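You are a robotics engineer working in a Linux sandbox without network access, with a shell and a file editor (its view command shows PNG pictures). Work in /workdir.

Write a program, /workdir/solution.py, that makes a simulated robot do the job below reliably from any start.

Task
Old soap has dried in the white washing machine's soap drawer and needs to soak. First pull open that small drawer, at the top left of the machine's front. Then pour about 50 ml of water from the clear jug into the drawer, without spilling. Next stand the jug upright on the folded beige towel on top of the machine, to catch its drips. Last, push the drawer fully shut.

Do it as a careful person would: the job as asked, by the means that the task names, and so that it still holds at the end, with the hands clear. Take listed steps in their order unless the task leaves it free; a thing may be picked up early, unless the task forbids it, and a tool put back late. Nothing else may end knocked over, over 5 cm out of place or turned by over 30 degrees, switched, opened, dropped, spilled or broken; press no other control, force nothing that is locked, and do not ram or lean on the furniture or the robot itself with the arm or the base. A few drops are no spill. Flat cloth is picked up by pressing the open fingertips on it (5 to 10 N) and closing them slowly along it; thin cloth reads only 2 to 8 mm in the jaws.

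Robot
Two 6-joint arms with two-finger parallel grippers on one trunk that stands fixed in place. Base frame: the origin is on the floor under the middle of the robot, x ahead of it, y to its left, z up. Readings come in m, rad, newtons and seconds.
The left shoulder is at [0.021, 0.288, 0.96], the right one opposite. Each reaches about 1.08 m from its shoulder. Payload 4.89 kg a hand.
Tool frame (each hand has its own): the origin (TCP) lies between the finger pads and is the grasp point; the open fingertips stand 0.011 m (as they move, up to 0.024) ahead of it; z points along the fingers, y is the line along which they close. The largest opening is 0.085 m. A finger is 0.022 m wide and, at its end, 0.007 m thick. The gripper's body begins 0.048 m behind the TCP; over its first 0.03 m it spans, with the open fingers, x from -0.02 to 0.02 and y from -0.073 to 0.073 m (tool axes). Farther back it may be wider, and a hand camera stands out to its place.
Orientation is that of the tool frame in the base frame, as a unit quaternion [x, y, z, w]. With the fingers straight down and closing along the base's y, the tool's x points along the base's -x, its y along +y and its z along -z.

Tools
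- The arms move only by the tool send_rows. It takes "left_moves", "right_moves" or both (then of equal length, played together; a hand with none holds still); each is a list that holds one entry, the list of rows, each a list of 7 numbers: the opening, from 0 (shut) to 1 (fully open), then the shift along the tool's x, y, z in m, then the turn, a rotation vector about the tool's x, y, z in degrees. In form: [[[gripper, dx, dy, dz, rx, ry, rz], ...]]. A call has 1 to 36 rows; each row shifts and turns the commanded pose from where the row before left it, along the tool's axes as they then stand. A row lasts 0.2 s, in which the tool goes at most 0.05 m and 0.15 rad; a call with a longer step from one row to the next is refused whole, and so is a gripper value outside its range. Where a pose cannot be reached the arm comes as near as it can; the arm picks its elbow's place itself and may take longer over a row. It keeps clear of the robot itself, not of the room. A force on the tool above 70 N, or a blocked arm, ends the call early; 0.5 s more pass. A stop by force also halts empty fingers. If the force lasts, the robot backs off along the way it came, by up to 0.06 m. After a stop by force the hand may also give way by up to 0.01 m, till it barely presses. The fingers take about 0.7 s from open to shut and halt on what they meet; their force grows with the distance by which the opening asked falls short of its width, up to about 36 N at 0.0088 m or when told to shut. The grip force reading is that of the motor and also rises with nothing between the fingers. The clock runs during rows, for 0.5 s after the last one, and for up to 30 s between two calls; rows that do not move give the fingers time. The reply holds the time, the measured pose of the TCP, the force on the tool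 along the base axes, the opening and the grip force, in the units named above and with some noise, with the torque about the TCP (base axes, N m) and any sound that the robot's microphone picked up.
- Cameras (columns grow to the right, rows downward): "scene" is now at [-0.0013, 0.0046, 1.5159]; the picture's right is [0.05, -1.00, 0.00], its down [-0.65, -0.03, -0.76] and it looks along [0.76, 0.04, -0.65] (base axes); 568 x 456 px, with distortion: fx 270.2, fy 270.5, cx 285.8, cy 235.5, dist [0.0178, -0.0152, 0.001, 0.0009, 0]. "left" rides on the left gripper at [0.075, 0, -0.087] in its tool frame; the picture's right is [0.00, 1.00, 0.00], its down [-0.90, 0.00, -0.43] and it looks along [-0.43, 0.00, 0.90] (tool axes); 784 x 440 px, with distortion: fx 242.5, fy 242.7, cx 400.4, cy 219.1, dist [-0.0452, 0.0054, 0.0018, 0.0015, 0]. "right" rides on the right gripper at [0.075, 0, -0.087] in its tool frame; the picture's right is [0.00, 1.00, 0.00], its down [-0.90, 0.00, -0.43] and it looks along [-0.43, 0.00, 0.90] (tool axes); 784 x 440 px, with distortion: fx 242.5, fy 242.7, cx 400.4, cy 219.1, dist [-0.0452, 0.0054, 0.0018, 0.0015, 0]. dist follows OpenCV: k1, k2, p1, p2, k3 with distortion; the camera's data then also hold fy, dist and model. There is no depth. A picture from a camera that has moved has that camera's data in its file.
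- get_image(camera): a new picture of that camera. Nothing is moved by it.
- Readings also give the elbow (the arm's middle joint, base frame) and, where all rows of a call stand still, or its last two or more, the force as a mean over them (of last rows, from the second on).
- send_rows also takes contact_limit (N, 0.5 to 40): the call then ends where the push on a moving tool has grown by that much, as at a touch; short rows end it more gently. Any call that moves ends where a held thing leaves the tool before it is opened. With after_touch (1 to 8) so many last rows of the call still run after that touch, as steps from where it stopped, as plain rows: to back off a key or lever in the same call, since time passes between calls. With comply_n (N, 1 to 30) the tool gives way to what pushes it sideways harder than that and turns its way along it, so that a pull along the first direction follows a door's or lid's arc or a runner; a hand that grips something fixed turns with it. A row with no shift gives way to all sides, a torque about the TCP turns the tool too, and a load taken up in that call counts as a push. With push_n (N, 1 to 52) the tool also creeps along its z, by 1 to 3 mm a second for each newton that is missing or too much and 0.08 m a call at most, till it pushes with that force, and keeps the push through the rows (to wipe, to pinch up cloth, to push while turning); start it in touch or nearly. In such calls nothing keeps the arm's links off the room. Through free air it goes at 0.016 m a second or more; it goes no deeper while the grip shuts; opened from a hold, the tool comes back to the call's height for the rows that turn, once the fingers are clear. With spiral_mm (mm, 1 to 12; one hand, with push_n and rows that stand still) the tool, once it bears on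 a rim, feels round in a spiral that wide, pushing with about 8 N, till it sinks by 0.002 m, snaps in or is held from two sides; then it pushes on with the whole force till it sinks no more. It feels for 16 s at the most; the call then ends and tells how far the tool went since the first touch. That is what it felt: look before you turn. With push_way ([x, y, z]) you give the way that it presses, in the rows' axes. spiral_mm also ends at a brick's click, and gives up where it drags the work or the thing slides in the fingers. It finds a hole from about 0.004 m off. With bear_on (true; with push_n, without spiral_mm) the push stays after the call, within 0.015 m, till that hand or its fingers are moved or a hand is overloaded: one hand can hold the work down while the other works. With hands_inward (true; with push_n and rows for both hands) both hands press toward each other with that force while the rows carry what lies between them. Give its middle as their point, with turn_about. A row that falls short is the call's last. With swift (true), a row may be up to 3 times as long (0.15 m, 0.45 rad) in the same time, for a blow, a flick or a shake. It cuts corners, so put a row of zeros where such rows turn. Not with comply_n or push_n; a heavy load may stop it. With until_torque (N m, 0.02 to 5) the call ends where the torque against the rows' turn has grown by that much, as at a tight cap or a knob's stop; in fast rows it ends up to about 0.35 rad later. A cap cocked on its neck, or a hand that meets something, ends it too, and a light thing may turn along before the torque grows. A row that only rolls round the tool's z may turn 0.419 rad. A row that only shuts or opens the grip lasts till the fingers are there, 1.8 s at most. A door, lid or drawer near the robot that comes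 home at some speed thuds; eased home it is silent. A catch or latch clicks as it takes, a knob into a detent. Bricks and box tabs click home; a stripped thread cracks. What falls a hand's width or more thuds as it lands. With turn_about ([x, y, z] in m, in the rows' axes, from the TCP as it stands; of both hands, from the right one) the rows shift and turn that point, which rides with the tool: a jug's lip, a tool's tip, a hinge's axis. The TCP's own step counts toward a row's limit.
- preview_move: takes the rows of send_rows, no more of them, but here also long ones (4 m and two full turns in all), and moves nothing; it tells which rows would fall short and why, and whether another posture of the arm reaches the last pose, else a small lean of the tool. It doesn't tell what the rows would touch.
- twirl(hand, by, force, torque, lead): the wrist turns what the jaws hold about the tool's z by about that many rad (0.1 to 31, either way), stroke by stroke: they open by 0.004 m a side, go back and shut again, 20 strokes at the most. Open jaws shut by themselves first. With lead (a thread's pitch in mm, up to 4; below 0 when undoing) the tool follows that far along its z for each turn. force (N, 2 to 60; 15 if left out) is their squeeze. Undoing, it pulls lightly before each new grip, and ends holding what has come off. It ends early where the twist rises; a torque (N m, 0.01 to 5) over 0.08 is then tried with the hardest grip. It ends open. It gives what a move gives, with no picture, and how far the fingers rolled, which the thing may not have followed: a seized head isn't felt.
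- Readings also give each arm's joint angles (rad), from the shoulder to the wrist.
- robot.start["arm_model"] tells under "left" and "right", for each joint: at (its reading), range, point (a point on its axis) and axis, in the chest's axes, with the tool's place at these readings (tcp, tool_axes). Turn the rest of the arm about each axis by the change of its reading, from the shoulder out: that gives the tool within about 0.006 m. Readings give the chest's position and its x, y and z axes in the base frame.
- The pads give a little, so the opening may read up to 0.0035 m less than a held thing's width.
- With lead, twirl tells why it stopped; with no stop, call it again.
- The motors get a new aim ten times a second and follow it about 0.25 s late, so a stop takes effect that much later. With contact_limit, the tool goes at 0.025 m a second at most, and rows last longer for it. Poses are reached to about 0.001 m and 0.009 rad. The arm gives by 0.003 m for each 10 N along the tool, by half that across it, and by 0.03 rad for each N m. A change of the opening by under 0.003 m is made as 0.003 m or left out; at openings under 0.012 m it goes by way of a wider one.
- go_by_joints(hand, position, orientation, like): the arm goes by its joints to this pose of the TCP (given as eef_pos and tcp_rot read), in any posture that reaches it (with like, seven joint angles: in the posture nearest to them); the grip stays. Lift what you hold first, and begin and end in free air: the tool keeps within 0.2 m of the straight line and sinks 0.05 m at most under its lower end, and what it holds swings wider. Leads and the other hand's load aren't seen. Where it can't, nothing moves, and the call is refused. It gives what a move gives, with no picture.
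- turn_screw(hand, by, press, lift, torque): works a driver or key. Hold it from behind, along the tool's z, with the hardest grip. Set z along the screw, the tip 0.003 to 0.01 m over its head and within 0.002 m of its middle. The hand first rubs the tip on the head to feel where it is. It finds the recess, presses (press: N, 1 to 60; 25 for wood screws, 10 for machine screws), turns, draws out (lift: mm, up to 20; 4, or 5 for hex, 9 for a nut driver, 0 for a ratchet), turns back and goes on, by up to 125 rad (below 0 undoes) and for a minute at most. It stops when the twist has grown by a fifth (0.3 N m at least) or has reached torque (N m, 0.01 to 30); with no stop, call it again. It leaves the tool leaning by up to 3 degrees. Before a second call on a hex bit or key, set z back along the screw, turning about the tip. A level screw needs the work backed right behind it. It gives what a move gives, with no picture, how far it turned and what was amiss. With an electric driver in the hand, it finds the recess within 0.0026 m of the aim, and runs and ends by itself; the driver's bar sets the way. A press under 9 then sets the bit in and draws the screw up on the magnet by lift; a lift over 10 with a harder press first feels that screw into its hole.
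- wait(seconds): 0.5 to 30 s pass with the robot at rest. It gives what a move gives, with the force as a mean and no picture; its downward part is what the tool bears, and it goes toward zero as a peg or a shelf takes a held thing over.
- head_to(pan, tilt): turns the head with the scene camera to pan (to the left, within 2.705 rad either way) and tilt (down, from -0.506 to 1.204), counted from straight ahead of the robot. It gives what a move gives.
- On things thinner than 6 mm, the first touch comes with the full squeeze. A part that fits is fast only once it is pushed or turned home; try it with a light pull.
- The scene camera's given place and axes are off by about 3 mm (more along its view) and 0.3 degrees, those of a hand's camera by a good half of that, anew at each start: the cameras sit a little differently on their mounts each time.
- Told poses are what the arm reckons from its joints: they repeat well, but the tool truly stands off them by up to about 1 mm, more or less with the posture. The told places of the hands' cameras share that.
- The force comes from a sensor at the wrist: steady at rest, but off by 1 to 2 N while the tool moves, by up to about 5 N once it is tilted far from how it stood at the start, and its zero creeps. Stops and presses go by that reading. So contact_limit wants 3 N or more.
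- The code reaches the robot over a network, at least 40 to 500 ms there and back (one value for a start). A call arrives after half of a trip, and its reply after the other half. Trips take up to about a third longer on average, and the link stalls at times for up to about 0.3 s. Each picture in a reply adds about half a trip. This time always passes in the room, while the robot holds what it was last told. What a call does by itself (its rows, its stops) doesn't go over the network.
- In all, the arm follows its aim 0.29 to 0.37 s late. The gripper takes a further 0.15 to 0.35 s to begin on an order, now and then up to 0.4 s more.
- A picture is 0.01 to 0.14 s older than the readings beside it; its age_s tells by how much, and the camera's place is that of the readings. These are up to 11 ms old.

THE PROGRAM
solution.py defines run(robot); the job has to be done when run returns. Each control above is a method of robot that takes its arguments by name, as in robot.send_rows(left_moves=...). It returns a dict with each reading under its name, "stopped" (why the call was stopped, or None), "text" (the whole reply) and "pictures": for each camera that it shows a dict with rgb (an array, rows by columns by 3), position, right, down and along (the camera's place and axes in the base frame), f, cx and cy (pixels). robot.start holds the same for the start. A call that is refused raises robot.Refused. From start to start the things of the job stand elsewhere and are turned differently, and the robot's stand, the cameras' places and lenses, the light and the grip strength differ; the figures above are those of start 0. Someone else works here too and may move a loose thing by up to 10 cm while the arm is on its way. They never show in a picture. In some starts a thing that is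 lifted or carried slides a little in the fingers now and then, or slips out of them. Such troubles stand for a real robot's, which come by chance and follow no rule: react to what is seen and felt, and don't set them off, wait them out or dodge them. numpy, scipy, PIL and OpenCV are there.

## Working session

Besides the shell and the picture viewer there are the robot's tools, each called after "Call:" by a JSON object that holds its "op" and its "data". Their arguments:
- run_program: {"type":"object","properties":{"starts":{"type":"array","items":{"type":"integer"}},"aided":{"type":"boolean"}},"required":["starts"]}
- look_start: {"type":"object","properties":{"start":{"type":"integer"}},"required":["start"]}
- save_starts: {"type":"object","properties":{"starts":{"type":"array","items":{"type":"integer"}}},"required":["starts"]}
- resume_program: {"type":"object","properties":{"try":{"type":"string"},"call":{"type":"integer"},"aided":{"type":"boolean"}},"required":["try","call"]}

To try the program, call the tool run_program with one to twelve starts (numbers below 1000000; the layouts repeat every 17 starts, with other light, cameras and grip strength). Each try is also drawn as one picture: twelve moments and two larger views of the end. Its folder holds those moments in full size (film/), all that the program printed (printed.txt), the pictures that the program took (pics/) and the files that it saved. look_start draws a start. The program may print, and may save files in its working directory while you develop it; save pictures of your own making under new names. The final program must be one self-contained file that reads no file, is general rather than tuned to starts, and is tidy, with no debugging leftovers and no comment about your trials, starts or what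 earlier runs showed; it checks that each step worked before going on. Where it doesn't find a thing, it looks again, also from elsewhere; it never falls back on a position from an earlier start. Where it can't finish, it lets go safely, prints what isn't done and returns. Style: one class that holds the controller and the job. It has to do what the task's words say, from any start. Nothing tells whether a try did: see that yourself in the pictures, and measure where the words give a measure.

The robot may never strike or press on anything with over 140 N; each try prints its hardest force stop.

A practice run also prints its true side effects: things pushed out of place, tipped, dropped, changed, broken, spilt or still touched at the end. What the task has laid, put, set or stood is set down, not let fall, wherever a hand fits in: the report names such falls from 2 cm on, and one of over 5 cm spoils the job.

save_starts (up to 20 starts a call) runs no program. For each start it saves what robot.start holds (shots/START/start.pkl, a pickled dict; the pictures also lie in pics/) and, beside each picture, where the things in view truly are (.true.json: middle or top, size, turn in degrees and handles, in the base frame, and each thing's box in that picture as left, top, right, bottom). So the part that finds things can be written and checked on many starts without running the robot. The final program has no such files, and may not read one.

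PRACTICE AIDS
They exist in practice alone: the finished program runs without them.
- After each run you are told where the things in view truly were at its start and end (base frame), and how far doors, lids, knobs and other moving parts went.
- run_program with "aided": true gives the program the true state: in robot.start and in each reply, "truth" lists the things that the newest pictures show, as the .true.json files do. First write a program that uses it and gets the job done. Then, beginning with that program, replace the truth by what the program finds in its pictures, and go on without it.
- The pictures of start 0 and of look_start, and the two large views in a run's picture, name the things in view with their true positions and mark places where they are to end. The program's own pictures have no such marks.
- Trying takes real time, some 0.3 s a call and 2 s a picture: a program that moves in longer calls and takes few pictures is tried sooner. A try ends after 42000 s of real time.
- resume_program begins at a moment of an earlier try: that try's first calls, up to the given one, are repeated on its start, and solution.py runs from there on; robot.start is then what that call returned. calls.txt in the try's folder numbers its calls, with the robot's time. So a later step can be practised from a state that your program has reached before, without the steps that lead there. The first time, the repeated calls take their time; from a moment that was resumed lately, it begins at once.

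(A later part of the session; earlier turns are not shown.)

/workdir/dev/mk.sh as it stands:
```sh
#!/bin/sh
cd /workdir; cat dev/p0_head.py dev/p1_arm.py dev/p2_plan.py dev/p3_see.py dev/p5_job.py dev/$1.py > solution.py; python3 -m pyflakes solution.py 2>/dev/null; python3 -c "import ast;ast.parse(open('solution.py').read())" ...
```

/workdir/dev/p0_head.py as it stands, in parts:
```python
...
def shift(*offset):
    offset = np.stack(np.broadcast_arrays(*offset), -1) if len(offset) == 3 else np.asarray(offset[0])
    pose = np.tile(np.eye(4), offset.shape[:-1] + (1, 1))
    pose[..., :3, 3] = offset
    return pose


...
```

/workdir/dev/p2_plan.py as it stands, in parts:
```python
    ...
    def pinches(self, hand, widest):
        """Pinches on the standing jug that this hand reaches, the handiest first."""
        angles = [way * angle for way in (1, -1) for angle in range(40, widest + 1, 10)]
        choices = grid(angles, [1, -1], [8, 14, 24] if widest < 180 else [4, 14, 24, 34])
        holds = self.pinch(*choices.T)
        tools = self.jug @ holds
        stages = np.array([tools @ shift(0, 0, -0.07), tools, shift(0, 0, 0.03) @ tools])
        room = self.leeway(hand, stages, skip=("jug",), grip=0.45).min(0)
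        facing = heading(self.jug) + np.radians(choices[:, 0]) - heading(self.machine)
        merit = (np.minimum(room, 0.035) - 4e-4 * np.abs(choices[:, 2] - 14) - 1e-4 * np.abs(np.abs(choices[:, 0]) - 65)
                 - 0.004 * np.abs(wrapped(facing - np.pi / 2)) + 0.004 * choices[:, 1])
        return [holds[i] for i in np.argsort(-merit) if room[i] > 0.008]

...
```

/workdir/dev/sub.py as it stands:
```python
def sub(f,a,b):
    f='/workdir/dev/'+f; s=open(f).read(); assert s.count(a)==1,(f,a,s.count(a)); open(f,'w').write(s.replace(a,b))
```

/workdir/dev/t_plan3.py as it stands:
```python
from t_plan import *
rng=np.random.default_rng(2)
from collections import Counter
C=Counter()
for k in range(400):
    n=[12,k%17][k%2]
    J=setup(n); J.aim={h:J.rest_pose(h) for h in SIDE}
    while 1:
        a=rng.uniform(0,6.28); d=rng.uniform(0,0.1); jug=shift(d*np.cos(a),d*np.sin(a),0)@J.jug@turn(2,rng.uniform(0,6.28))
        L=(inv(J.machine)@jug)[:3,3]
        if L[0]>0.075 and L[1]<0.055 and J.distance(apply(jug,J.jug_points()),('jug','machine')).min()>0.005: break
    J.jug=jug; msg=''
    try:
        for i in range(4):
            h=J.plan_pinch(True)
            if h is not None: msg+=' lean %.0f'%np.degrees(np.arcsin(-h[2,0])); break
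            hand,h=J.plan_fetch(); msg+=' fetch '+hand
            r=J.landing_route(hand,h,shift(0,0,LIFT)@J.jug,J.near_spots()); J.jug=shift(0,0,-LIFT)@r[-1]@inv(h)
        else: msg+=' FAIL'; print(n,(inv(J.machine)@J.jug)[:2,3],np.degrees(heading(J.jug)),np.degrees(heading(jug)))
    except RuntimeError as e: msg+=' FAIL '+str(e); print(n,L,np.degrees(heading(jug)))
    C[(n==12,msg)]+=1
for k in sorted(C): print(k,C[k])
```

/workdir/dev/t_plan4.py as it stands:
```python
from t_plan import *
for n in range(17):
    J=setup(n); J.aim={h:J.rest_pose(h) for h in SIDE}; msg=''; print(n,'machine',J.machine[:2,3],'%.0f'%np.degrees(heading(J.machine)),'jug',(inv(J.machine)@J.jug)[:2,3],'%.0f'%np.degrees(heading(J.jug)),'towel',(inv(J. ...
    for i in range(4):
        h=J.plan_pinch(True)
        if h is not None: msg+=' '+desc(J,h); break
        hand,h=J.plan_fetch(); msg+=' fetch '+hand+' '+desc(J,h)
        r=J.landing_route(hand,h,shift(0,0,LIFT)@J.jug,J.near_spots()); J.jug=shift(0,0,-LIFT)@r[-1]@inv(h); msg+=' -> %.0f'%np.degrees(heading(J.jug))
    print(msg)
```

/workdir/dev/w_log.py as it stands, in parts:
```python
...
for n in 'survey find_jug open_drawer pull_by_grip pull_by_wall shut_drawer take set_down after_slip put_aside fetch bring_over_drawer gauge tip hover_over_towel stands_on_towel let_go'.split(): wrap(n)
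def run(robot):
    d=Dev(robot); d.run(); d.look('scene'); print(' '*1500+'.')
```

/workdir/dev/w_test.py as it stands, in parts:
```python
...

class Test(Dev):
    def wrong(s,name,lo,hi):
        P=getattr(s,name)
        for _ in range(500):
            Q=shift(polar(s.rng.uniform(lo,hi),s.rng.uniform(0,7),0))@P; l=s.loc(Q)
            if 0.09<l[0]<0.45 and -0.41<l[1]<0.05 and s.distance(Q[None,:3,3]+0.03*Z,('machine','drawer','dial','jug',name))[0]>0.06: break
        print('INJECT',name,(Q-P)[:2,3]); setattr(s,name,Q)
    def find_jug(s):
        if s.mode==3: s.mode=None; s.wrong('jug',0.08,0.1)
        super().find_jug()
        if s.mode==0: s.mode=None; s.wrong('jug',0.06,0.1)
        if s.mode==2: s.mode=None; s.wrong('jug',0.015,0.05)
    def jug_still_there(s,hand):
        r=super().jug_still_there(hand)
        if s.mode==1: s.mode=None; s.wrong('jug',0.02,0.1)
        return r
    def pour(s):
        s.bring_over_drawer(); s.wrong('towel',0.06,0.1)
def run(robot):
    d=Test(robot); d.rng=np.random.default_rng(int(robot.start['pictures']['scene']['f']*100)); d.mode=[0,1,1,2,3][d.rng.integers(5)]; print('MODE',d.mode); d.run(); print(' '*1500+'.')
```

```bash
cd /workdir/dev; python3 - <<'E'
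from sub import sub
sub('p2_plan.py','else [4, 14, 24, 34]','else [4, 14, 24, 34, 43]')
sub('p2_plan.py','''        merit = (np.minimum(room, 0.035) - 4e-4 * np.abs(choices[:, 2] - 14) - 1e-4 * np.abs(np.abs(choices[:, 0]) - 65)''','''        merit = (np.minimum(room, 0.035) - 4e-5 * (choices[:, 2] - 14) ** 2 - 1e-4 * np.abs(np.abs(choices[:, 0]) - 65)''')
E
python3 t_plan4.py | cut -c1-3,78-; OMP_NUM_THREADS=1 timeout 550 python3 t_plan3.py
python3 - <<'E'
s=open('/workdir/dev/w_log.py').read()
s=s[:s.index('def run(robot):')]
s+='''
class Test(Dev):
    def once(s,tag):
        if tag in s.todo:
            s.todo.remove(tag); raise RuntimeError('injected '+tag)
    def pull_by_wall(s):
        s.once('wall'); super().pull_by_wall()
    def plan_pinch(s,to_pour):
        return None if s.force else super().plan_pinch(to_pour)
    def pinches(s,hand,widest):
        P=super().pinches(hand,widest)
        if s.force: P=[h for h in P if abs(np.degrees(np.arcsin(-h[2,0]))-s.force)<1]; s.force=None
        return P
    def tip(s,swing,brimming,peak):
        s.once('tip'); s.full+=50; return False
    def hover_over_towel(s):
        r=super().hover_over_towel(); s.once('hover'); return r
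    def slide(s,hand,*goals,**kw):
        if kw.get('stride')==0.005 and 'shut' in s.todo:
            super().slide(hand,shift(0.07*s.machine[:3,0])@s.aim[hand],**kw); s.once('shut')
        return super().slide(hand,*goals,**kw)
def run(robot):
    d=Test(robot); x=d.T['washing machine soap drawer']['centre'][0] if 'washing machine soap drawer' in d.T else 0
    j=d.T['water jug']['centre'][0]
    d.force,d.todo=(43,[]) if j>0.83 else (None,['wall','tip','hover','shut'])
    print('MODE',d.force,d.todo); d.run(); print(' '*1500+'.')
'''
open('/workdir/dev/w_test2.py','w').write(s)
E
./mk.sh w_test2
```

```text
0 m0 lean  14 side 1
1 m lean  14 side 1
2 m60 lean  14 side 1
3 mean  14 side 1
4 m0 lean  14 side 1
5 m70 lean  14 side 1
6 m40 lean  24 side 1
7 m0 lean  14 side 1
8 m40 lean  14 side 1
9 m0 lean  24 side 1
10 -60 lean  24 side 1
11 60 lean  24 side 1
12 tch left d-130 lean  24 side 1 -> -116 d -80 lean  14 side 1
13  lean  14 side 1
14 0 lean  24 side 1
15 0 lean  14 side 1
16 -70 lean  24 side 1
(False, ' fetch left lean 14') 26
(False, ' lean 14') 100
(False, ' lean 24') 57
(False, ' lean 8') 6
(True, ' fetch left lean 14') 87
(True, ' fetch left lean 24') 119
(True, ' lean 24') 5
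 1229  6958 63008 solution.py
```

Call:
{"op": "run_program", "data": {"starts": [12,6,0], "aided": true}}

```text
start 12: the program ran to its end; ended at 287 s after 157 calls; force stops 0; side effects: none; picture: runs/023_start12/film.png
truly, at the start (base frame, m): washing machine soap drawer middle [0.837, 0.133, 0.77], slid to 0.0 (shut 0.0, open 0.2); water jug middle [0.955, 0.102, 0.93], turned 64.0 degrees; folded hand towel middle [0.907, -0.181, 0.878], turned -7.0 degrees; washing machine program dial middle [0.764, -0.056, 0.776], turned to -0.0 degrees (shut 0.0, open 315.0)
truly, at the end (base frame, m): washing machine soap drawer middle [0.837, 0.133, 0.77], slid to -0.0 (shut 0.0, open 0.2); water jug middle [0.877, -0.181, 0.974], turned 4.0 degrees; folded hand towel middle [0.907, -0.181, 0.872], turned -7.0 degrees; microwave door middle [0.327, 0.693, 0.992], turned to 0.0 degrees (shut 0.0, open 100.0); microwave power dial middle [0.559, 0.689, 1.045], turned to 180.0 degrees (shut 0.0, open 180.0); microwave timer dial middle [0.559, 0.689, 0.948], turned to -0.0 degrees (shut 0.0, open 300.0)
truly, parts that move: washing machine soap drawer slides from 0 (shut) to 200 (open) mm: 0 at the start, 0 to 180.9 on the way, -0 at the end; washing machine program dial turns from 0 (shut) to 315 (open) degrees: -0 at the start, -0 to -0 on the way, -0 at the end; microwave door turns from 0 (shut) to 100 (open) degrees: 0 at the start, 0 to 0 on the way, 0 at the end; microwave power dial turns from 0 (shut) to 180 (open) degrees: 180 at the start, 180 to 180 on the way, 180 at the end; microwave timer dial turns from 0 (shut) to 300 (open) degrees: -0 at the start, -0 to -0 on the way, -0 at the end; washing machine start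 button slides from 0 (shut) to 2 (open) mm: -0 at the start, -0 to -0 on the way, -0 at the end; washing machine power button slides from 0 (shut) to 2 (open) mm: -0 at the start, -0 to -0 on the way, -0 at the end; washing machine door turns from 0 (shut) to 130 (open) degrees: 0 at the start, 0 to 0 on the way, 0 at the end
1.2, 0.2, 1.0] w 0.0853   
 shot 36 standsontowel scene
 TOWEL True (array([ 0.1293, -0.3167,  0.85  ]), array([-0.014 ,  0.0031]))
< stands_on_towel True
> shut_drawer
  r t262.5 w1084 n24 [-0.2108  0.0003  0.8668] F [1.6, 0.6, 1.1] w 0.0   
  r t264.4 w1091 n5 [-0.1845  0.0008  0.8065] F [0.4, 0.6, 0.8] w 0.0   
  r t272.9 w1133 n35 [-0.011   0.0004  0.8065] F [-1.1, 1.8, 0.8] w 0.0   
  r t275.9 w1147 n19 [0.0032 0.0007 0.806 ] F [-1.0, 0.8, 0.7] w 0.0 {'contact_limit': 15} stopped in row 12 (right hand): the force on the tool changed by as mu 
  r t277.1 w1151 n2 [-0.0043 -0.0002  0.8062] F [0.9, 1.5, 1.2] w 0.0   
  r t278.5 w1156 n3 [-0.0604 -0.0004  0.8653] F [0.8, 1.2, 1.4] w 0.0   
  r t280.2 w1162 n5 [-0.1147 -0.0309  1.0268] F [0.4, 0.7, 1.2] w 0.0853   
 shot 37 viewdrawer right
 OPENING 0.000 -0.0
> let_go
> put_aside
  l t281.4 w1167 n1 [-0.3255  0.4627  1.2794] F [-0.3, -0.1, 0.0] w 0.0384   
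  r t287.3 w1186 n22 [-0.4394 -0.6315  1.2806] F [0.6, 0.5, 0.8] w 0.0853   
                                                                                                                                                                                                                                                                                                                                                                                                                                                                                                                                                                                                                                                                                                                                                                                                                                                                                                                                                                                                                                                                                                                                                                                                                                                                                                                                                                                                                                                                                                                                                            .

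start 6: the program ran to its end; ended at 223 s after 123 calls; force stops 0; side effects: none; picture: runs/023_start6/film.png
truly, at the start (base frame, m): washing machine soap drawer middle [0.714, 0.155, 0.77], slid to 0.0 (shut 0.0, open 0.2); water jug middle [0.842, 0.137, 0.93], turned 9.0 degrees; folded hand towel middle [0.813, -0.141, 0.878], turned 65.0 degrees; washing machine program dial middle [0.623, -0.026, 0.776], turned to -0.0 degrees (shut 0.0, open 315.0); washing machine power button middle [0.631, -0.181, 0.76], slid to -0.0 (shut 0.0, open 0.002); washing machine start button middle [0.631, -0.286, 0.76], slid to -0.0 (shut 0.0, open 0.002); microwave power dial middle [0.494, 0.735, 1.045], turned to 180.0 degrees (shut 0.0, open 180.0)
truly, at the end (base frame, m): washing machine soap drawer middle [0.714, 0.155, 0.77], slid to -0.0 (shut 0.0, open 0.2); water jug middle [0.792, -0.128, 0.973], turned -32.0 degrees; folded hand towel middle [0.813, -0.141, 0.871], turned 65.0 degrees; microwave power dial middle [0.494, 0.735, 1.045], turned to 180.0 degrees (shut 0.0, open 180.0); aired towel middle [0.738, 0.755, 1.188], its own corners [[0.74, 0.621, 1.076], [0.749, 0.883, 1.079], [0.739, 0.878, 1.081], [0.734, 0.627, 1.084]], 7% lying open
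truly, parts that move: washing machine soap drawer slides from 0 (shut) to 200 (open) mm: 0 at the start, 0 to 181.2 on the way, -0 at the end; washing machine program dial turns from 0 (shut) to 315 (open) degrees: -0 at the start, -0 to -0 on the way, -0 at the end; washing machine power button slides from 0 (shut) to 2 (open) mm: -0 at the start, -0 to -0 on the way, -0 at the end; washing machine start button slides from 0 (shut) to 2 (open) mm: -0 at the start, -0 to -0 on the way, -0 at the end; microwave power dial turns from 0 (shut) to 180 (open) degrees: 180 at the start, 180 to 180 on the way, 180 at the end; microwave door turns from 0 (shut) to 100 (open) degrees: 0 at the start, 0 to 0 on the way, 0 at the end; microwave timer dial turns from 0 (shut) to 300 (open) degrees: -0 at the start, -0 to -0 on the way, -0 at the end; tumble dryer water tank slides from 0 (shut) to 200 (open) mm: 0 at the start, 0 to 0 on the way, 0 at the end
5, -0.2] w 0.0852   
 shot 29 standsontowel scene
 TOWEL True (array([ 0.2094, -0.3077,  0.85  ]), array([ 0.0069, -0.0062]))
< stands_on_towel True
> shut_drawer
  r t198.5 w847 n26 [-0.2115 -0.0007  0.8658] F [-0.6, 0.3, -1.6] w 0.0   
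  r t200.2 w853 n5 [-0.1851 -0.0003  0.8064] F [-1.1, 0.0, -2.0] w 0.0   
  r t208.6 w886 n35 [-0.0109  0.0003  0.806 ] F [-2.4, 0.7, -2.3] w 0.0   
  r t211.6 w902 n18 [0.0028 0.0001 0.8069] F [-3.1, 0.0, -2.1] w 0.0 {'contact_limit': 15} stopped in row 12 (right hand): the force on the tool changed by as mu 
  r t212.7 w907 n2 [-0.0048  0.0001  0.805 ] F [-0.7, -0.1, -1.8] w 0.0   
  r t214.0 w912 n3 [-0.0605 -0.0007  0.8649] F [-0.2, -0.2, -2.5] w 0.0   
  r t215.7 w917 n5 [-0.1141 -0.0307  1.0268] F [-0.5, 0.3, -2.2] w 0.0852   
 shot 30 viewdrawer right
 OPENING 0.000 -0.0
> let_go
> put_aside
  l t216.7 w922 n1 [-0.2468  0.3912  1.2798] F [-0.6, -0.3, 0.0] w 0.0384   
  r t222.5 w939 n22 [-0.2515 -0.708   1.2795] F [0.1, 0.7, -0.3] w 0.0852   
                                                                                                                                                                                                                                                                                                                                                                                                                                                                                                                                                                                                                                                                                                                                                                                                                                                                                                                                                                                                                                                                                                                                                                                                                                                                                                                                                                                                                                                                                                                                                            .

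start 0: the program ran to its end; ended at 361 s after 187 calls; force stops 0; side effects: none; picture: runs/023_start0/film.png
truly, at the start (base frame, m): washing machine soap drawer middle [0.687, 0.063, 0.77], slid to 0.0 (shut 0.0, open 0.2); water jug middle [0.739, 0.032, 0.93], turned -85.0 degrees; folded hand towel middle [0.75, -0.25, 0.878], turned -150.0 degrees
truly, at the end (base frame, m): washing machine soap drawer middle [0.687, 0.063, 0.77], slid to -0.0 (shut 0.0, open 0.2); water jug middle [0.766, -0.24, 0.975], turned -154.0 degrees; folded hand towel middle [0.75, -0.25, 0.873], turned -150.0 degrees; microwave power dial middle [0.517, 0.66, 1.045], turned to 180.0 degrees (shut 0.0, open 180.0); microwave door middle [0.291, 0.707, 0.992], turned to 0.0 degrees (shut 0.0, open 100.0); microwave timer dial middle [0.517, 0.66, 0.948], turned to -0.0 degrees (shut 0.0, open 300.0); aired towel middle [0.763, 0.658, 1.188], its own corners [[0.753, 0.525, 1.076], [0.784, 0.786, 1.079], [0.774, 0.781, 1.081], [0.748, 0.531, 1.084]], 7% lying open
truly, parts that move: washing machine soap drawer slides from 0 (shut) to 200 (open) mm: 0 at the start, 0 to 181 on the way, -0 at the end; microwave power dial turns from 0 (shut) to 180 (open) degrees: 180 at the start, 180 to 180 on the way, 180 at the end; microwave door turns from 0 (shut) to 100 (open) degrees: 0 at the start, 0 to 0 on the way, 0 at the end; microwave timer dial turns from 0 (shut) to 300 (open) degrees: -0 at the start, -0 to -0 on the way, -0 at the end; washing machine power button slides from 0 (shut) to 2 (open) mm: -0 at the start, -0 to -0 on the way, -0 at the end; washing machine start button slides from 0 (shut) to 2 (open) mm: -0 at the start, -0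 to -0 on the way, -0 at the end; washing machine program dial turns from 0 (shut) to 315 (open) degrees: -0 at the start, -0 to -0 on the way, -0 at the end; washing machine door turns from 0 (shut) to 130 (open) degrees: 0 at the start, 0 to 0 on the way, 0 at the end
l t323.1 w1466 n1 [-0.2632  0.4542  1.2801] F [-0.7, 0.2, 0.2] w 0.0852   
  r t329.9 w1497 n25 [-0.1684 -0.6412  1.2802] F [0.0, -0.3, 0.1] w 0.0   
> shut_drawer
  r t336.3 w1525 n24 [-0.2107  0.0006  0.8667] F [-2.0, 2.2, 0.3] w 0.0   
  r t338.1 w1533 n5 [-0.1842  0.0006  0.8062] F [-1.7, 0.8, 0.3] w 0.0   
  r t346.8 w1571 n35 [-0.0107  0.0006  0.8057] F [-2.6, 1.8, 0.4] w 0.0   
  r t349.9 w1587 n18 [0.0031 0.0008 0.8063] F [-3.1, 1.1, 0.8] w 0.0 {'contact_limit': 15} stopped in row 12 (right hand): the force on the tool changed by as mu 
  r t351.1 w1593 n2 [-0.0045 -0.0002  0.8051] F [-1.6, 0.9, 0.5] w 0.0   
  r t352.6 w1600 n3 [-0.0605 -0.0008  0.8651] F [-1.8, 0.6, 0.1] w 0.0   
  r t354.4 w1606 n5 [-0.1146 -0.0313  1.0268] F [-1.4, 0.8, 0.3] w 0.0852   
 shot 44 viewdrawer right
 OPENING 0.000 -0.0
> let_go
> put_aside
  l t355.7 w1611 n1 [-0.2631  0.4541  1.2801] F [-0.4, 0.4, 0.3] w 0.0852   
  r t361.3 w1631 n20 [-0.1675 -0.6414  1.2805] F [0.0, -0.5, 0.5] w 0.0852   
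                                                                                                                                                                                                                                                                                                                                                                                                                                                                                                                                                                                                                                                                                                                                                                                                                                                                                                                                                                                                                                                                                                                                                                                                                                                                                                                                                                                                                                                                                                                                                            .
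```

```bash
cd /workdir; for n in 12 6; do echo == $n; awk '/> fetch/{f=1} f{print} /> gauge/{exit}' runs/023_start$n/printed.txt | cut -c1-170 | head -60; done; echo == 0; grep -E "^[<>]|Trouble|Poured|OPENING" runs/023_start0/printed.txt | cut -c1-80 | tr '\n' ';'
```

```text
== 12
> fetch
  l t57.9 w204 n1 [-0.3257  0.4625  1.2801] F [-0.5, -0.6, -0.1] w 0.0853   
  r t64.8 w228 n26 [-0.4397 -0.6309  1.2807] F [0.3, 0.2, 0.9] w 0.0853   
> take
  l t71.1 w249 n23 [ 0.1597 -0.0169  1.0486] F [1.4, 1.3, -2.9] w 0.0384   
 shot 9 jugstillthere left
 JUG 0.73 [ 0.228  -0.0235  0.8495] err [-0.0045  0.0003 -0.0005]
  l t72.4 w254 n1 [ 0.1625 -0.007   1.0384] F [0.6, 0.8, -2.8] w 0.0384   
  l t75.5 w265 n2 [0.1965 0.0171 0.9943] F [1.6, 0.0, 0.2] w 0.0388 {'contact_limit': 3.5}  
 shot 10 jugstillthere left
 JUG 0.67 [ 0.2337 -0.0225  0.8486] err [ 0.0011  0.002  -0.0014]
  l t76.8 w272 n1 [0.2016 0.018  0.9931] F [0.6, 1.1, -2.3] w 0.0384   
  weight 2.15 (2.15) grip 0.0
  l t80.3 w286 n5 [0.2015 0.0181 0.9942] F [2.5, 0.8, -0.1] w 0.0099   
  l t81.8 w293 n4 [0.2014 0.0179 1.0116] F [1.8, 0.7, -3.2] w 0.0064   
  weight 2.78 (0.63) grip 21.6
> set_down
  weight 2.62 (0.47) grip 21.8
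  l t86.8 w315 n5 [0.2014 0.018  1.0115] F [1.8, 0.7, -3.2] w 0.0379   
  l t88.3 w321 n4 [ 0.1605 -0.0119  1.0665] F [0.8, 1.2, -3.1] w 0.0379   
< take False
> put_aside
  l t94.1 w339 n21 [-0.3262  0.4612  1.2802] F [-0.1, -0.3, 0.5] w 0.0379   
> find_jug
  r t100.6 w361 n25 [ 0.172  -0.0815  1.0844] F [4.1, 0.5, 0.1] w 0.0853   
 shot 11 lookat right
 JUG 0.73 [ 0.2343 -0.0243  0.8509] err [-0.0027 -0.0062  0.0009]
  r t103.2 w372 n6 [ 0.1499 -0.0304  1.085 ] F [1.3, 0.7, 0.6] w 0.0853   
 shot 12 lookat right
 JUG 0.65 [ 0.2381 -0.0193  0.848 ] err [ 0.0006 -0.0008 -0.002 ]
> fetch
  l t104.7 w379 n1 [-0.3259  0.4614  1.2804] F [-0.3, 0.1, -0.2] w 0.0379   
  r t111.7 w402 n27 [-0.4388 -0.6321  1.2803] F [1.1, -0.1, 1.5] w 0.0853   
> take
  l t118.7 w426 n22 [0.1927 0.0229 1.0553] F [-0.1, 0.9, -1.8] w 0.0379   
 shot 13 jugstillthere left
 JUG 0.74 [ 0.2325 -0.0156  0.8517] err [-0.0053  0.0023  0.0017]
  l t120.9 w434 n1 [0.1934 0.0271 1.0417] F [0.0, 1.8, -2.0] w 0.0379   
  l t124.1 w446 n2 [0.2169 0.0331 0.9864] F [-0.2, 1.0, -1.8] w 0.0379 {'contact_limit': 3.5}  
 shot 14 jugstillthere left
 JUG 0.71 [ 0.2341 -0.0161  0.8493] err [-0.0037  0.0019 -0.0007]
  l t125.6 w452 n1 [0.2181 0.033  0.9868] F [0.0, 0.3, -1.8] w 0.0379   
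  weight 1.88 (-0.27) grip 0.0
  l t128.8 w465 n5 [0.2182 0.0323 0.9869] F [0.7, -0.8, -2.0] w 0.0069   
  l t130.5 w473 n4 [0.2179 0.033  1.0047] F [0.4, 1.8, -8.4] w 0.0069   
  weight 8.59 (6.71) grip 21.9
 shot 15 checkhold left
 HOLD score 0.55 level 0.0744 (488 ml) z 0.1374 tilt 1.4 change [ 1.3  0.5 -0. ] foot [ 0.235  -0.0132  0.8677] true tilt 0
< take True
> put_aside
  l t139.5 w516 n10 [ 0.0862 -0.0143  1.0054] F [-0.3, 1.8, -8.3] w 0.0069 {'contact_limit': 3.5}  
  weight 8.23 (6.35) grip 22.2
 shot 16 checkhold left
 HOLD score 0.74 level 0.0736 (482 ml) z 0.1375 tilt 1.0 change [-0.9 -0.4 -0. ] foot [ 0.0953 -0.0597  0.8677] true tilt 1
> set_down
  weight 8.23 (6.35) grip 21.5
  l t145.1 w541 n13 [ 0.0855 -0.0132  0.9881] F [-0.3, 1.5, -7.3] w 0.0069 {'contact_limit': 3} stopped in row 10 (left hand): the force on the tool changed by as muc 
  weight 7.51 (5.63) grip 21.5
  l t147.2 w551 n1 [ 0.0856 -0.0139  0.9878] F [-0.9, 2.0, -2.6] w 0.0069   
  weight 2.35 (0.47) grip 22.0
== 6
> fetch
  l t56.6 w198 n1 [-0.2465  0.392   1.2798] F [-0.6, -0.4, 0.1] w 0.0852   
  r t64.8 w223 n25 [-0.2519 -0.7086  1.2806] F [0.3, 0.8, 0.0] w 0.0852   
> take
  l t70.3 w241 n20 [ 0.1769 -0.0011  1.0478] F [1.5, 1.0, -0.8] w 0.0379   
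 shot 9 jugstillthere left
 JUG 0.78 [ 0.2515 -0.0204  0.8515] err [-0.0053 -0.0004  0.0015]
  l t71.5 w246 n1 [0.1901 0.0056 1.0375] F [1.0, 0.3, -0.6] w 0.0379   
  l t74.6 w257 n2 [0.2262 0.025  0.9945] F [1.4, 0.9, 0.8] w 0.0379 {'contact_limit': 3.5}  
 shot 10 jugstillthere left
 JUG 0.67 [ 0.2571 -0.0206  0.8499] err [ 0.0002 -0.0006 -0.0001]
  l t75.7 w263 n1 [0.2315 0.0243 0.9935] F [1.0, 1.2, 0.1] w 0.0379   
  weight 0.04 (0.04) grip 0.1
  l t79.1 w277 n5 [0.2317 0.024  0.9942] F [2.6, -0.4, 1.6] w 0.0101   
  l t80.6 w286 n4 [0.2315 0.0237 1.0138] F [2.1, -0.6, 1.2] w 0.0065   
  weight -1.95 (-1.99) grip 28.8
> set_down
  weight -2.01 (-2.05) grip 28.4
  l t84.8 w320 n5 [0.2318 0.0245 1.0118] F [1.6, 1.6, -0.1] w 0.0384   
  l t86.3 w325 n4 [0.1861 0.0006 1.0666] F [1.4, 0.4, -0.9] w 0.0384   
< take False
> put_aside
  l t90.6 w340 n18 [-0.2469  0.3911  1.2798] F [0.4, -0.3, 0.2] w 0.0379   
> find_jug
  r t96.8 w361 n24 [ 0.2195 -0.0631  1.098 ] F [0.1, 0.1, -1.0] w 0.0852   
 shot 11 lookat right
 JUG 0.83 [ 0.2595 -0.0243  0.8535] err [-0.0077 -0.0071  0.0035]
  r t99.0 w371 n6 [ 0.2039 -0.0338  1.0976] F [-0.5, -1.0, -2.1] w 0.0852   
 shot 12 lookat right
 JUG 0.85 [ 0.2567 -0.0192  0.8544] err [-0.0105 -0.0021  0.0044]
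> take
  r t101.9 w384 n8 [ 0.1956 -0.025   1.0555] F [0.4, 0.2, -0.5] w 0.0384   
 shot 13 jugstillthere right
 JUG 0.76 [ 0.2604 -0.0239  0.8534] err [-0.0068 -0.0068  0.0034]
  r t103.1 w389 n1 [ 0.2021 -0.0245  1.0423] F [-0.3, 0.2, -0.4] w 0.0384   
  r t106.2 w400 n2 [ 0.2132 -0.0035  0.9868] F [-0.5, 0.0, -0.8] w 0.0384 {'contact_limit': 3.5}  
 shot 14 jugstillthere right
 JUG 0.60 [ 0.2614 -0.0233  0.8515] err [-0.0059 -0.0062  0.0015]
  r t107.4 w406 n1 [ 0.2144 -0.0021  0.9872] F [-0.1, -0.2, -0.7] w 0.0384   
  weight 0.71 (0.67) grip 0.1
  r t110.7 w420 n5 [ 0.2146 -0.0024  0.9875] F [1.2, -0.4, 0.8] w 0.0065   
  r t112.2 w427 n4 [ 0.2142 -0.0026  1.0044] F [0.2, 0.3, -7.5] w 0.0065   
  weight 8.05 (7.34) grip 28.9
 shot 15 checkhold right
 HOLD score 0.62 level 0.0846 (562 ml) z 0.1363 tilt 0.8 change [ 0.1  0.9 -0. ] foot [ 0.2579 -0.0265  0.869 ] true tilt 1
< take True
  r t129.4 w513 n21 [-0.0916  0.0364  1.0066] F [0.3, 0.3, -8.7] w 0.006 {'contact_limit': 3.5}  
  weight 8.66 (7.95) grip 28.2
 shot 16 checkhold right
 HOLD score 0.59 level 0.0838 (556 ml) z 0.1371 tilt 2.3 change [-1.8  1.5  0. ] foot [-0.0681 -0.0075  0.8693] true tilt 1
< bring_over_drawer 20
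> gauge
== 0
> survey;> open_drawer; OPENING 0.000 0.0;> pull_by_grip; OPENING 0.083 0.0849;Trouble in opening the drawer: injected wall.;> let_go;> put_aside;> open_drawer; OPENING 0.082 0.0849;> pull_by_wall; OPENING 0.178 0.181;> bring_over_drawer;> find_jug;> take;< take True;< bring_over_drawer 0;> gauge;< gauge 429.3992059548581;> bring_over_drawer;< bring_over_drawer 0;Trouble in pouring the water: injected tip.;> let_go;> put_aside;> set_down;> bring_over_drawer;> find_jug;> take;< take True;< bring_over_drawer 0;> gauge;< gauge 430.16500689774574;> bring_over_drawer;< bring_over_drawer 0;> gauge;< gauge 428.86137027765534;Poured about 51 ml.;> hover_over_towel;< hover_over_towel True;Trouble in standing the jug on the towel: injected hover.;> let_go;> put_aside;> set_down;> find_jug;> take;< take True;> hover_over_towel;< hover_over_towel True;> set_down;> stands_on_towel;> find_jug;< stands_on_towel True;> shut_drawer;Trouble in shutting the drawer: injected shut.;> let_go;> put_aside;> shut_drawer; OPENING 0.000 -0.0;> let_go;> put_aside;
```

```bash
cd /workdir/dev; python3 - <<'E'
from sub import sub
sub('p2_plan.py','else [4, 14, 24, 34, 43]','else [4, 14, 24, 34]')
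E
./mk.sh tail; cd ..; awk '/> tip/{f=1} f{print}' runs/020_start50/printed.txt | cut -c1-60; for n in 34 35 40; do echo == $n; awk '/> tip/{f=1} f{print}' runs/019_start$n/printed.txt | grep -E "^  [rl] t|Not done" | cut -c1-24 | tr '\n' ';'; done
```

```text
 1166  6667 58795 solution.py
> tip 10 58.9 64.1
  r t131.1 w621 n22 [-0.0721  0.1423  0.9354] F [-0.1, 0.3, 
 shot 16 checkhold right
 HOLD score 0.62 level 0.0697 (454 ml) z 0.1372 tilt 49.1 ch
  r t135.4 w961 n5 [-0.0721  0.1433  0.9094] F [0.3, 0.2, -6
  r t144.7 w1783 n17 [-0.0748  0.0435  1.0077] F [-0.3, 0.3,
  weight 5.39 (6.16) grip 30.8
< tip True
> gauge
 shot 17 gauge right
 HOLD score 0.60 level 0.0721 (471 ml) z 0.1374 tilt 0.6 cha
 shot 18 gauge right
 HOLD score 0.59 level 0.0720 (470 ml) z 0.1375 tilt 0.6 cha
 shot 19 gauge right
 HOLD score 0.60 level 0.0720 (471 ml) z 0.1376 tilt 0.6 cha
< gauge 470.55414278308297
Poured about 45 ml.
> hover_over_towel
  r t178.2 w4409 n29 [ 0.1497 -0.2619  1.0601] F [-0.3, 0.3,
  weight 5.26 (6.03) grip 31.2
 shot 20 checkhold right
 HOLD score 0.68 level 0.0720 (471 ml) z 0.1371 tilt 0.9 cha
 shot 21 hoverovertowel scene
 TOWEL True (array([ 0.1554, -0.3109,  0.85  ]), None)
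< hover_over_towel True
> set_down
  weight 5.27 (6.04) grip 31.4
  r t186.4 w5300 n18 [ 0.1494 -0.2628  1.0455] F [-0.7, 0.2,
  weight 5.14 (5.91) grip 31.2
  r t189.1 w5566 n1 [ 0.1489 -0.262   1.0451] F [0.3, 1.4, -
  weight 0.02 (0.79) grip 31.5
  r t193.7 w5993 n5 [ 0.1491 -0.2621  1.045 ] F [-0.4, -0.2,
  r t195.6 w6156 n4 [ 0.1248 -0.2671  1.1137] F [0.0, 0.0, 0
> stands_on_towel
> find_jug
  r t197.8 w6385 n5 [ 0.1395 -0.3296  1.1481] F [0.1, 0.4, 0
 shot 22 lookat right
 JUG 0.73 [ 0.1619 -0.3152  0.896 ] err 
  r t201.5 w6734 n8 [ 0.1354 -0.3108  1.1475] F [-0.5, -0.1,
 shot 23 lookat right
 JUG 0.77 [ 0.1565 -0.3101  0.8984] err 
  l t204.1 w6877 n1 [-0.2291  0.4187  1.2795] F [0.1, 0.4, 0
  r t208.6 w7236 n17 [-0.3164 -0.6771  1.2803] F [0.7, -0.1,
 shot 24 standsontowel scene
 TOWEL True (array([ 0.1574, -0.3101,  0.85  ]), None)
< stands_on_towel True
> shut_drawer
  r t217.5 w7724 n25 [-0.2102 -0.0011  0.8651] F [-1.0, 0.0,
  r t219.6 w7830 n5 [-0.1844 -0.      0.8059] F [-1.4, -0.6,
  r t228.9 w8232 n35 [-0.0098  0.0001  0.8052] F [-2.1, 0.6,
  r t232.1 w8415 n18 [ 0.0013 -0.0001  0.8058] F [-1.2, -0.2
  r t233.5 w8525 n2 [-0.0051  0.      0.8056] F [-0.6, 0.2, 
  r t236.8 w8811 n16 [0.0031 0.0004 0.8058] F [-2.3, 0.0, 1.
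  r t238.3 w8916 n2 [-0.0047 -0.0008  0.8058] F [-0.7, 0.6, 
  r t240.8 w9051 n3 [-0.0601  0.0004  0.8652] F [-0.5, -0.3,
  r t243.0 w9134 n5 [-0.1148 -0.0295  1.0271] F [-1.0, 0.3, 
 shot 25 viewdrawer right
 OPENING 0.000 None
> let_go
> put_aside
  l t245.0 w9210 n1 [-0.2291  0.4186  1.2795] F [0.9, 1.0, 0
  r t251.6 w9513 n22 [-0.3164 -0.6768  1.2799] F [0.4, -0.2,
 shot 26 run scene
                                                            
== 34
  r t94.9 w609 n22 [-0.0;  r t97.4 w953 n5 [-0.07;  r t105.2 w2642 n35 [-0;== 35
  r t94.3 w418 n22 [-0.0;  r t97.0 w596 n7 [-0.05;  r t104.6 w2216 n35 [-0;  r t127.7 w5333 n26 [ 0;  r t133.6 w6021 n20 [ 0;  r t135.7 w6163 n1 [ 0.;  r t137.6 w6249 n1 [ 0.;  r t139.7 w6359 n1 [ 0.;  r t143.9 w6565 n5 [ 0.;  r t145.3 w6636 n4 [ 0.;  r t147.4 w6738 n7 [ 0.;  r t150.0 w6886 n8 [ 0.;  l t151.5 w6953 n1 [-0.;  r t155.8 w7164 n18 [-0;  r t161.8 w7552 n25 [-0;  r t163.4 w7683 n5 [-0.;  r t170.7 w8102 n33 [-0;  r t174.3 w8273 n24 [0.;  r t175.4 w8313 n2 [-0.;  r t176.6 w8368 n3 [-0.;  r t178.3 w8470 n5 [-0.;  l t179.3 w8551 n1 [-0.;  r t184.2 w8926 n21 [-0;== 40
  r t144.7 w918 n22 [-0.;  r t147.2 w1364 n5 [-0.;  r t154.9 w2976 n35 [-0;  r t160.9 w6211 n30 [-0;Not done: standing the j;  r t185.3 w6456 n12 [ 0;  r t203.9 w7478 n27 [ 0;  r t209.4 w7906 n16 [ 0;  r t211.3 w8005 n1 [ 0.;  r t215.1 w8168 n5 [ 0.;  r t216.6 w8237 n4 [ 0.;  l t217.4 w8275 n1 [-0.;  r t222.9 w8577 n24 [-0;
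```

```bash
cd /workdir; cp solution.py dev/final_a.py; grep -n -i -E "pickle|open\(|truth|debug|start [0-9]" solution.py; python3 -m pyflakes solution.py 2>&1 | head
```

```text
python3.13: No module named pyflakes
```

Call:
{"op": "run_program", "data": {"starts": [52,53,54,55,56,57]}}

```text
start 52: the program ran to its end; ended at 207 s after 104 calls; force stops 0; side effects: none; picture: runs/024_start52/film.png
truly, at the start (base frame, m): washing machine soap drawer middle [0.685, 0.151, 0.77], slid to 0.0 (shut 0.0, open 0.2); water jug middle [0.794, 0.14, 0.93], turned -81.0 degrees; folded hand towel middle [0.786, -0.084, 0.878], turned 22.0 degrees; lid middle [0.973, 0.207, 1.116], turned -83.0 degrees
truly, at the end (base frame, m): washing machine soap drawer middle [0.685, 0.151, 0.77], slid to 0.0 (shut 0.0, open 0.2); water jug middle [0.802, -0.067, 0.974], turned -133.0 degrees; folded hand towel middle [0.786, -0.084, 0.872], turned 22.0 degrees; aired towel middle [0.641, 0.75, 1.188], its own corners [[0.658, 0.617, 1.076], [0.636, 0.879, 1.079], [0.627, 0.873, 1.081], [0.651, 0.622, 1.084]], 7% lying open; microwave timer dial middle [0.4, 0.702, 0.948], turned to -0.0 degrees (shut 0.0, open 300.0); microwave door middle [0.168, 0.703, 0.992], turned to 0.0 degrees (shut 0.0, open 100.0)
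truly, parts that move: washing machine soap drawer slides from 0 (shut) to 200 (open) mm: 0 at the start, 0 to 181.1 on the way, 0 at the end; microwave timer dial turns from 0 (shut) to 300 (open) degrees: -0 at the start, -0 to -0 on the way, -0 at the end; microwave door turns from 0 (shut) to 100 (open) degrees: 0 at the start, 0 to 0 on the way, 0 at the end; washing machine start button slides from 0 (shut) to 2 (open) mm: -0 at the start, -0 to -0 on the way, -0 at the end; washing machine power button slides from 0 (shut) to 2 (open) mm: -0 at the start, -0 to -0 on the way, -0 at the end; washing machine program dial turns from 0 (shut) to 315 (open) degrees: -0 at the start, -0 to -0 on the way, 0 at the end; washing machine door turns from 0 (shut) to 130 (open) degrees: 0 at the start, 0 to 0 on the way, 0 at the end; microwave power dial turns from 0 (shut) to 180 (open) degrees: 180 at the start, 180 to 180 on the way, 180 at the end
Poured about 43 ml.

start 53: the program ran to its end; ended at 339 s after 149 calls; force stops 0; side effects: none; picture: runs/024_start53/film.png
truly, at the start (base frame, m): washing machine soap drawer middle [0.746, -0.005, 0.77], slid to 0.0 (shut 0.0, open 0.2); water jug middle [0.767, -0.142, 0.93], turned -51.0 degrees; folded hand towel middle [0.793, -0.41, 0.878], turned -7.0 degrees; washing machine power button middle [0.623, -0.328, 0.76], slid to -0.0 (shut 0.0, open 0.002); washing machine program dial middle [0.633, -0.173, 0.776], turned to -0.0 degrees (shut 0.0, open 315.0)
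truly, at the end (base frame, m): washing machine soap drawer middle [0.746, -0.005, 0.77], slid to -0.0 (shut 0.0, open 0.2); water jug middle [0.778, -0.394, 0.973], turned -36.0 degrees; folded hand towel middle [0.793, -0.41, 0.872], turned -7.0 degrees; microwave door middle [0.372, 0.652, 0.992], turned to 0.0 degrees (shut 0.0, open 100.0); microwave power dial middle [0.596, 0.598, 1.045], turned to 180.0 degrees (shut 0.0, open 180.0); microwave timer dial middle [0.596, 0.598, 0.948], turned to -0.0 degrees (shut 0.0, open 300.0)
truly, parts that move: washing machine soap drawer slides from 0 (shut) to 200 (open) mm: 0 at the start, 0 to 180.8 on the way, -0 at the end; washing machine power button slides from 0 (shut) to 2 (open) mm: -0 at the start, -0 to -0 on the way, -0 at the end; washing machine program dial turns from 0 (shut) to 315 (open) degrees: -0 at the start, -0 to -0 on the way, -0 at the end; microwave door turns from 0 (shut) to 100 (open) degrees: 0 at the start, 0 to 0 on the way, 0 at the end; microwave power dial turns from 0 (shut) to 180 (open) degrees: 180 at the start, 180 to 180 on the way, 180 at the end; microwave timer dial turns from 0 (shut) to 300 (open) degrees: -0 at the start, -0 to -0 on the way, -0 at the end; washing machine door turns from 0 (shut) to 130 (open) degrees: 0 at the start, 0 to 0 on the way, 0 at the end; washing machine start button slides from 0 (shut) to 2 (open) mm: -0 at the start, -0 to -0 on the way, -0 at the end
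Poured about 56 ml.

start 54: the program ran to its end; ended at 201 s after 101 calls; force stops 0; side effects: none; picture: runs/024_start54/film.png
truly, at the start (base frame, m): washing machine soap drawer middle [0.712, 0.093, 0.77], slid to 0.0 (shut 0.0, open 0.2); water jug middle [0.766, 0.132, 0.93], turned -111.0 degrees; folded hand towel middle [0.78, -0.229, 0.878], turned -153.0 degrees; microwave power dial middle [0.491, 0.673, 1.045], turned to 180.0 degrees (shut 0.0, open 180.0); aired towel middle [0.736, 0.693, 1.188], its own corners [[0.738, 0.559, 1.076], [0.746, 0.821, 1.079], [0.736, 0.816, 1.081], [0.732, 0.565, 1.084]], 7% lying open; microwave timer dial middle [0.491, 0.673, 0.948], turned to -0.0 degrees (shut 0.0, open 300.0)
truly, at the end (base frame, m): washing machine soap drawer middle [0.712, 0.093, 0.77], slid to 0.0 (shut 0.0, open 0.2); water jug middle [0.799, -0.214, 0.973], turned -150.0 degrees; folded hand towel middle [0.78, -0.229, 0.871], turned -153.0 degrees; microwave power dial middle [0.491, 0.673, 1.045], turned to 180.0 degrees (shut 0.0, open 180.0); microwave door middle [0.261, 0.701, 0.992], turned to 0.0 degrees (shut 0.0, open 100.0); microwave timer dial middle [0.491, 0.673, 0.948], turned to -0.0 degrees (shut 0.0, open 300.0); aired towel middle [0.736, 0.693, 1.188], its own corners [[0.738, 0.559, 1.076], [0.746, 0.821, 1.079], [0.736, 0.816, 1.081], [0.732, 0.565, 1.084]], 7% lying open
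truly, parts that move: washing machine soap drawer slides from 0 (shut) to 200 (open) mm: 0 at the start, 0 to 180.6 on the way, 0 at the end; microwave power dial turns from 0 (shut) to 180 (open) degrees: 180 at the start, 180 to 180 on the way, 180 at the end; microwave timer dial turns from 0 (shut) to 300 (open) degrees: -0 at the start, -0 to -0 on the way, -0 at the end; microwave door turns from 0 (shut) to 100 (open) degrees: 0 at the start, 0 to 0 on the way, 0 at the end; washing machine power button slides from 0 (shut) to 2 (open) mm: -0 at the start, -0 to -0 on the way, -0 at the end; washing machine start button slides from 0 (shut) to 2 (open) mm: -0 at the start, -0 to -0 on the way, -0 at the end; washing machine program dial turns from 0 (shut) to 315 (open) degrees: -0 at the start, -0 to -0 on the way, -0 at the end; washing machine door turns from 0 (shut) to 130 (open) degrees: 0 at the start, 0 to 0 on the way, 0 at the end
Poured about 42 ml.

start 55: the program ran to its end; ended at 189 s after 102 calls; force stops 0; side effects: none; picture: runs/024_start55/film.png
truly, at the start (base frame, m): washing machine soap drawer middle [0.724, 0.02, 0.77], slid to 0.0 (shut 0.0, open 0.2); water jug middle [0.759, 0.019, 0.93], turned 17.0 degrees; folded hand towel middle [0.752, -0.302, 0.878], turned 29.0 degrees; washing machine power button middle [0.615, -0.308, 0.76], slid to -0.0 (shut 0.0, open 0.002); washing machine program dial middle [0.619, -0.153, 0.776], turned to -0.0 degrees (shut 0.0, open 315.0); microwave power dial middle [0.552, 0.617, 1.045], turned to 180.0 degrees (shut 0.0, open 180.0); washing machine start button middle [0.606, -0.412, 0.76], slid to -0.0 (shut 0.0, open 0.002)
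truly, at the end (base frame, m): washing machine soap drawer middle [0.724, 0.02, 0.77], slid to 0.0 (shut 0.0, open 0.2); water jug middle [0.725, -0.29, 0.974], turned -24.0 degrees; folded hand towel middle [0.752, -0.302, 0.872], turned 29.0 degrees; microwave power dial middle [0.552, 0.617, 1.045], turned to 180.0 degrees (shut 0.0, open 180.0); microwave door middle [0.325, 0.662, 0.992], turned to 0.0 degrees (shut 0.0, open 100.0); microwave timer dial middle [0.552, 0.617, 0.948], turned to -0.0 degrees (shut 0.0, open 300.0)
truly, parts that move: washing machine soap drawer slides from 0 (shut) to 200 (open) mm: 0 at the start, 0 to 181.4 on the way, 0 at the end; washing machine power button slides from 0 (shut) to 2 (open) mm: -0 at the start, -0 to -0 on the way, -0 at the end; washing machine program dial turns from 0 (shut) to 315 (open) degrees: -0 at the start, -0 to -0 on the way, -0 at the end; microwave power dial turns from 0 (shut) to 180 (open) degrees: 180 at the start, 180 to 180 on the way, 180 at the end; washing machine start button slides from 0 (shut) to 2 (open) mm: -0 at the start, -0 to -0 on the way, -0 at the end; microwave door turns from 0 (shut) to 100 (open) degrees: 0 at the start, 0 to 0 on the way, 0 at the end; microwave timer dial turns from 0 (shut) to 300 (open) degrees: -0 at the start, -0 to -0 on the way, -0 at the end; washing machine door turns from 0 (shut) to 130 (open) degrees: 0 at the start, 0 to 0 on the way, 0 at the end
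Poured about 52 ml.

start 56: the program ran to its end; ended at 198 s after 107 calls; force stops 0; side effects: none; picture: runs/024_start56/film.png
truly, at the start (base frame, m): washing machine soap drawer middle [0.732, 0.176, 0.77], slid to 0.0 (shut 0.0, open 0.2); water jug middle [0.751, 0.084, 0.93], turned 55.0 degrees; folded hand towel middle [0.803, -0.239, 0.878], turned -178.0 degrees; washing machine program dial middle [0.647, -0.008, 0.776], turned to -0.0 degrees (shut 0.0, open 315.0)
truly, at the end (base frame, m): washing machine soap drawer middle [0.732, 0.176, 0.77], slid to -0.0 (shut 0.0, open 0.2); water jug middle [0.784, -0.239, 0.974], turned -20.0 degrees; folded hand towel middle [0.803, -0.239, 0.872], turned -178.0 degrees; microwave power dial middle [0.493, 0.749, 1.045], turned to 180.0 degrees (shut 0.0, open 180.0); microwave door middle [0.262, 0.769, 0.992], turned to 0.0 degrees (shut 0.0, open 100.0); microwave timer dial middle [0.493, 0.749, 0.948], turned to -0.0 degrees (shut 0.0, open 300.0); aired towel middle [0.737, 0.776, 1.188], its own corners [[0.743, 0.643, 1.076], [0.743, 0.905, 1.079], [0.733, 0.9, 1.081], [0.737, 0.648, 1.084]], 7% lying open
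truly, parts that move: washing machine soap drawer slides from 0 (shut) to 200 (open) mm: 0 at the start, 0 to 180.6 on the way, -0 at the end; washing machine program dial turns from 0 (shut) to 315 (open) degrees: -0 at the start, -0 to -0 on the way, -0 at the end; microwave power dial turns from 0 (shut) to 180 (open) degrees: 180 at the start, 180 to 180 on the way, 180 at the end; microwave door turns from 0 (shut) to 100 (open) degrees: 0 at the start, 0 to 0 on the way, 0 at the end; microwave timer dial turns from 0 (shut) to 300 (open) degrees: -0 at the start, -0 to -0 on the way, -0 at the end; washing machine start button slides from 0 (shut) to 2 (open) mm: -0 at the start, -0 to -0 on the way, -0 at the end; washing machine power button slides from 0 (shut) to 2 (open) mm: -0 at the start, -0 to -0 on the way, -0 at the end; washing machine door turns from 0 (shut) to 130 (open) degrees: 0 at the start, 0 to 0 on the way, 0 at the end
Poured about 50 ml.

start 57: the program ran to its end; ended at 196 s after 106 calls; force stops 0; side effects: none; picture: runs/024_start57/film.png
truly, at the start (base frame, m): washing machine soap drawer middle [0.714, 0.155, 0.77], slid to 0.0 (shut 0.0, open 0.2); water jug middle [0.842, 0.137, 0.93], turned 9.0 degrees; folded hand towel middle [0.813, -0.141, 0.878], turned 65.0 degrees; washing machine program dial middle [0.623, -0.026, 0.776], turned to -0.0 degrees (shut 0.0, open 315.0); washing machine power button middle [0.631, -0.181, 0.76], slid to -0.0 (shut 0.0, open 0.002)
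truly, at the end (base frame, m): washing machine soap drawer middle [0.714, 0.155, 0.77], slid to 0.0 (shut 0.0, open 0.2); water jug middle [0.791, -0.135, 0.973], turned -30.0 degrees; folded hand towel middle [0.813, -0.141, 0.872], turned 65.0 degrees; microwave power dial middle [0.494, 0.735, 1.045], turned to 180.0 degrees (shut 0.0, open 180.0); microwave door middle [0.264, 0.763, 0.992], turned to 0.0 degrees (shut 0.0, open 100.0); microwave timer dial middle [0.494, 0.735, 0.948], turned to -0.0 degrees (shut 0.0, open 300.0); aired towel middle [0.738, 0.755, 1.188], its own corners [[0.74, 0.621, 1.076], [0.749, 0.883, 1.079], [0.739, 0.878, 1.081], [0.734, 0.627, 1.084]], 7% lying open
truly, parts that move: washing machine soap drawer slides from 0 (shut) to 200 (open) mm: 0 at the start, 0 to 181.1 on the way, 0 at the end; washing machine program dial turns from 0 (shut) to 315 (open) degrees: -0 at the start, -0 to -0 on the way, -0 at the end; washing machine power button slides from 0 (shut) to 2 (open) mm: -0 at the start, -0 to -0 on the way, -0 at the end; microwave power dial turns from 0 (shut) to 180 (open) degrees: 180 at the start, 180 to 180 on the way, 180 at the end; microwave door turns from 0 (shut) to 100 (open) degrees: 0 at the start, 0 to 0 on the way, 0 at the end; microwave timer dial turns from 0 (shut) to 300 (open) degrees: -0 at the start, -0 to -0 on the way, -0 at the end; washing machine start button slides from 0 (shut) to 2 (open) mm: -0 at the start, -0 to -0 on the way, -0 at the end; washing machine door turns from 0 (shut) to 130 (open) degrees: 0 at the start, 0 to 0 on the way, 0 at the end
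Poured about 54 ml.
```

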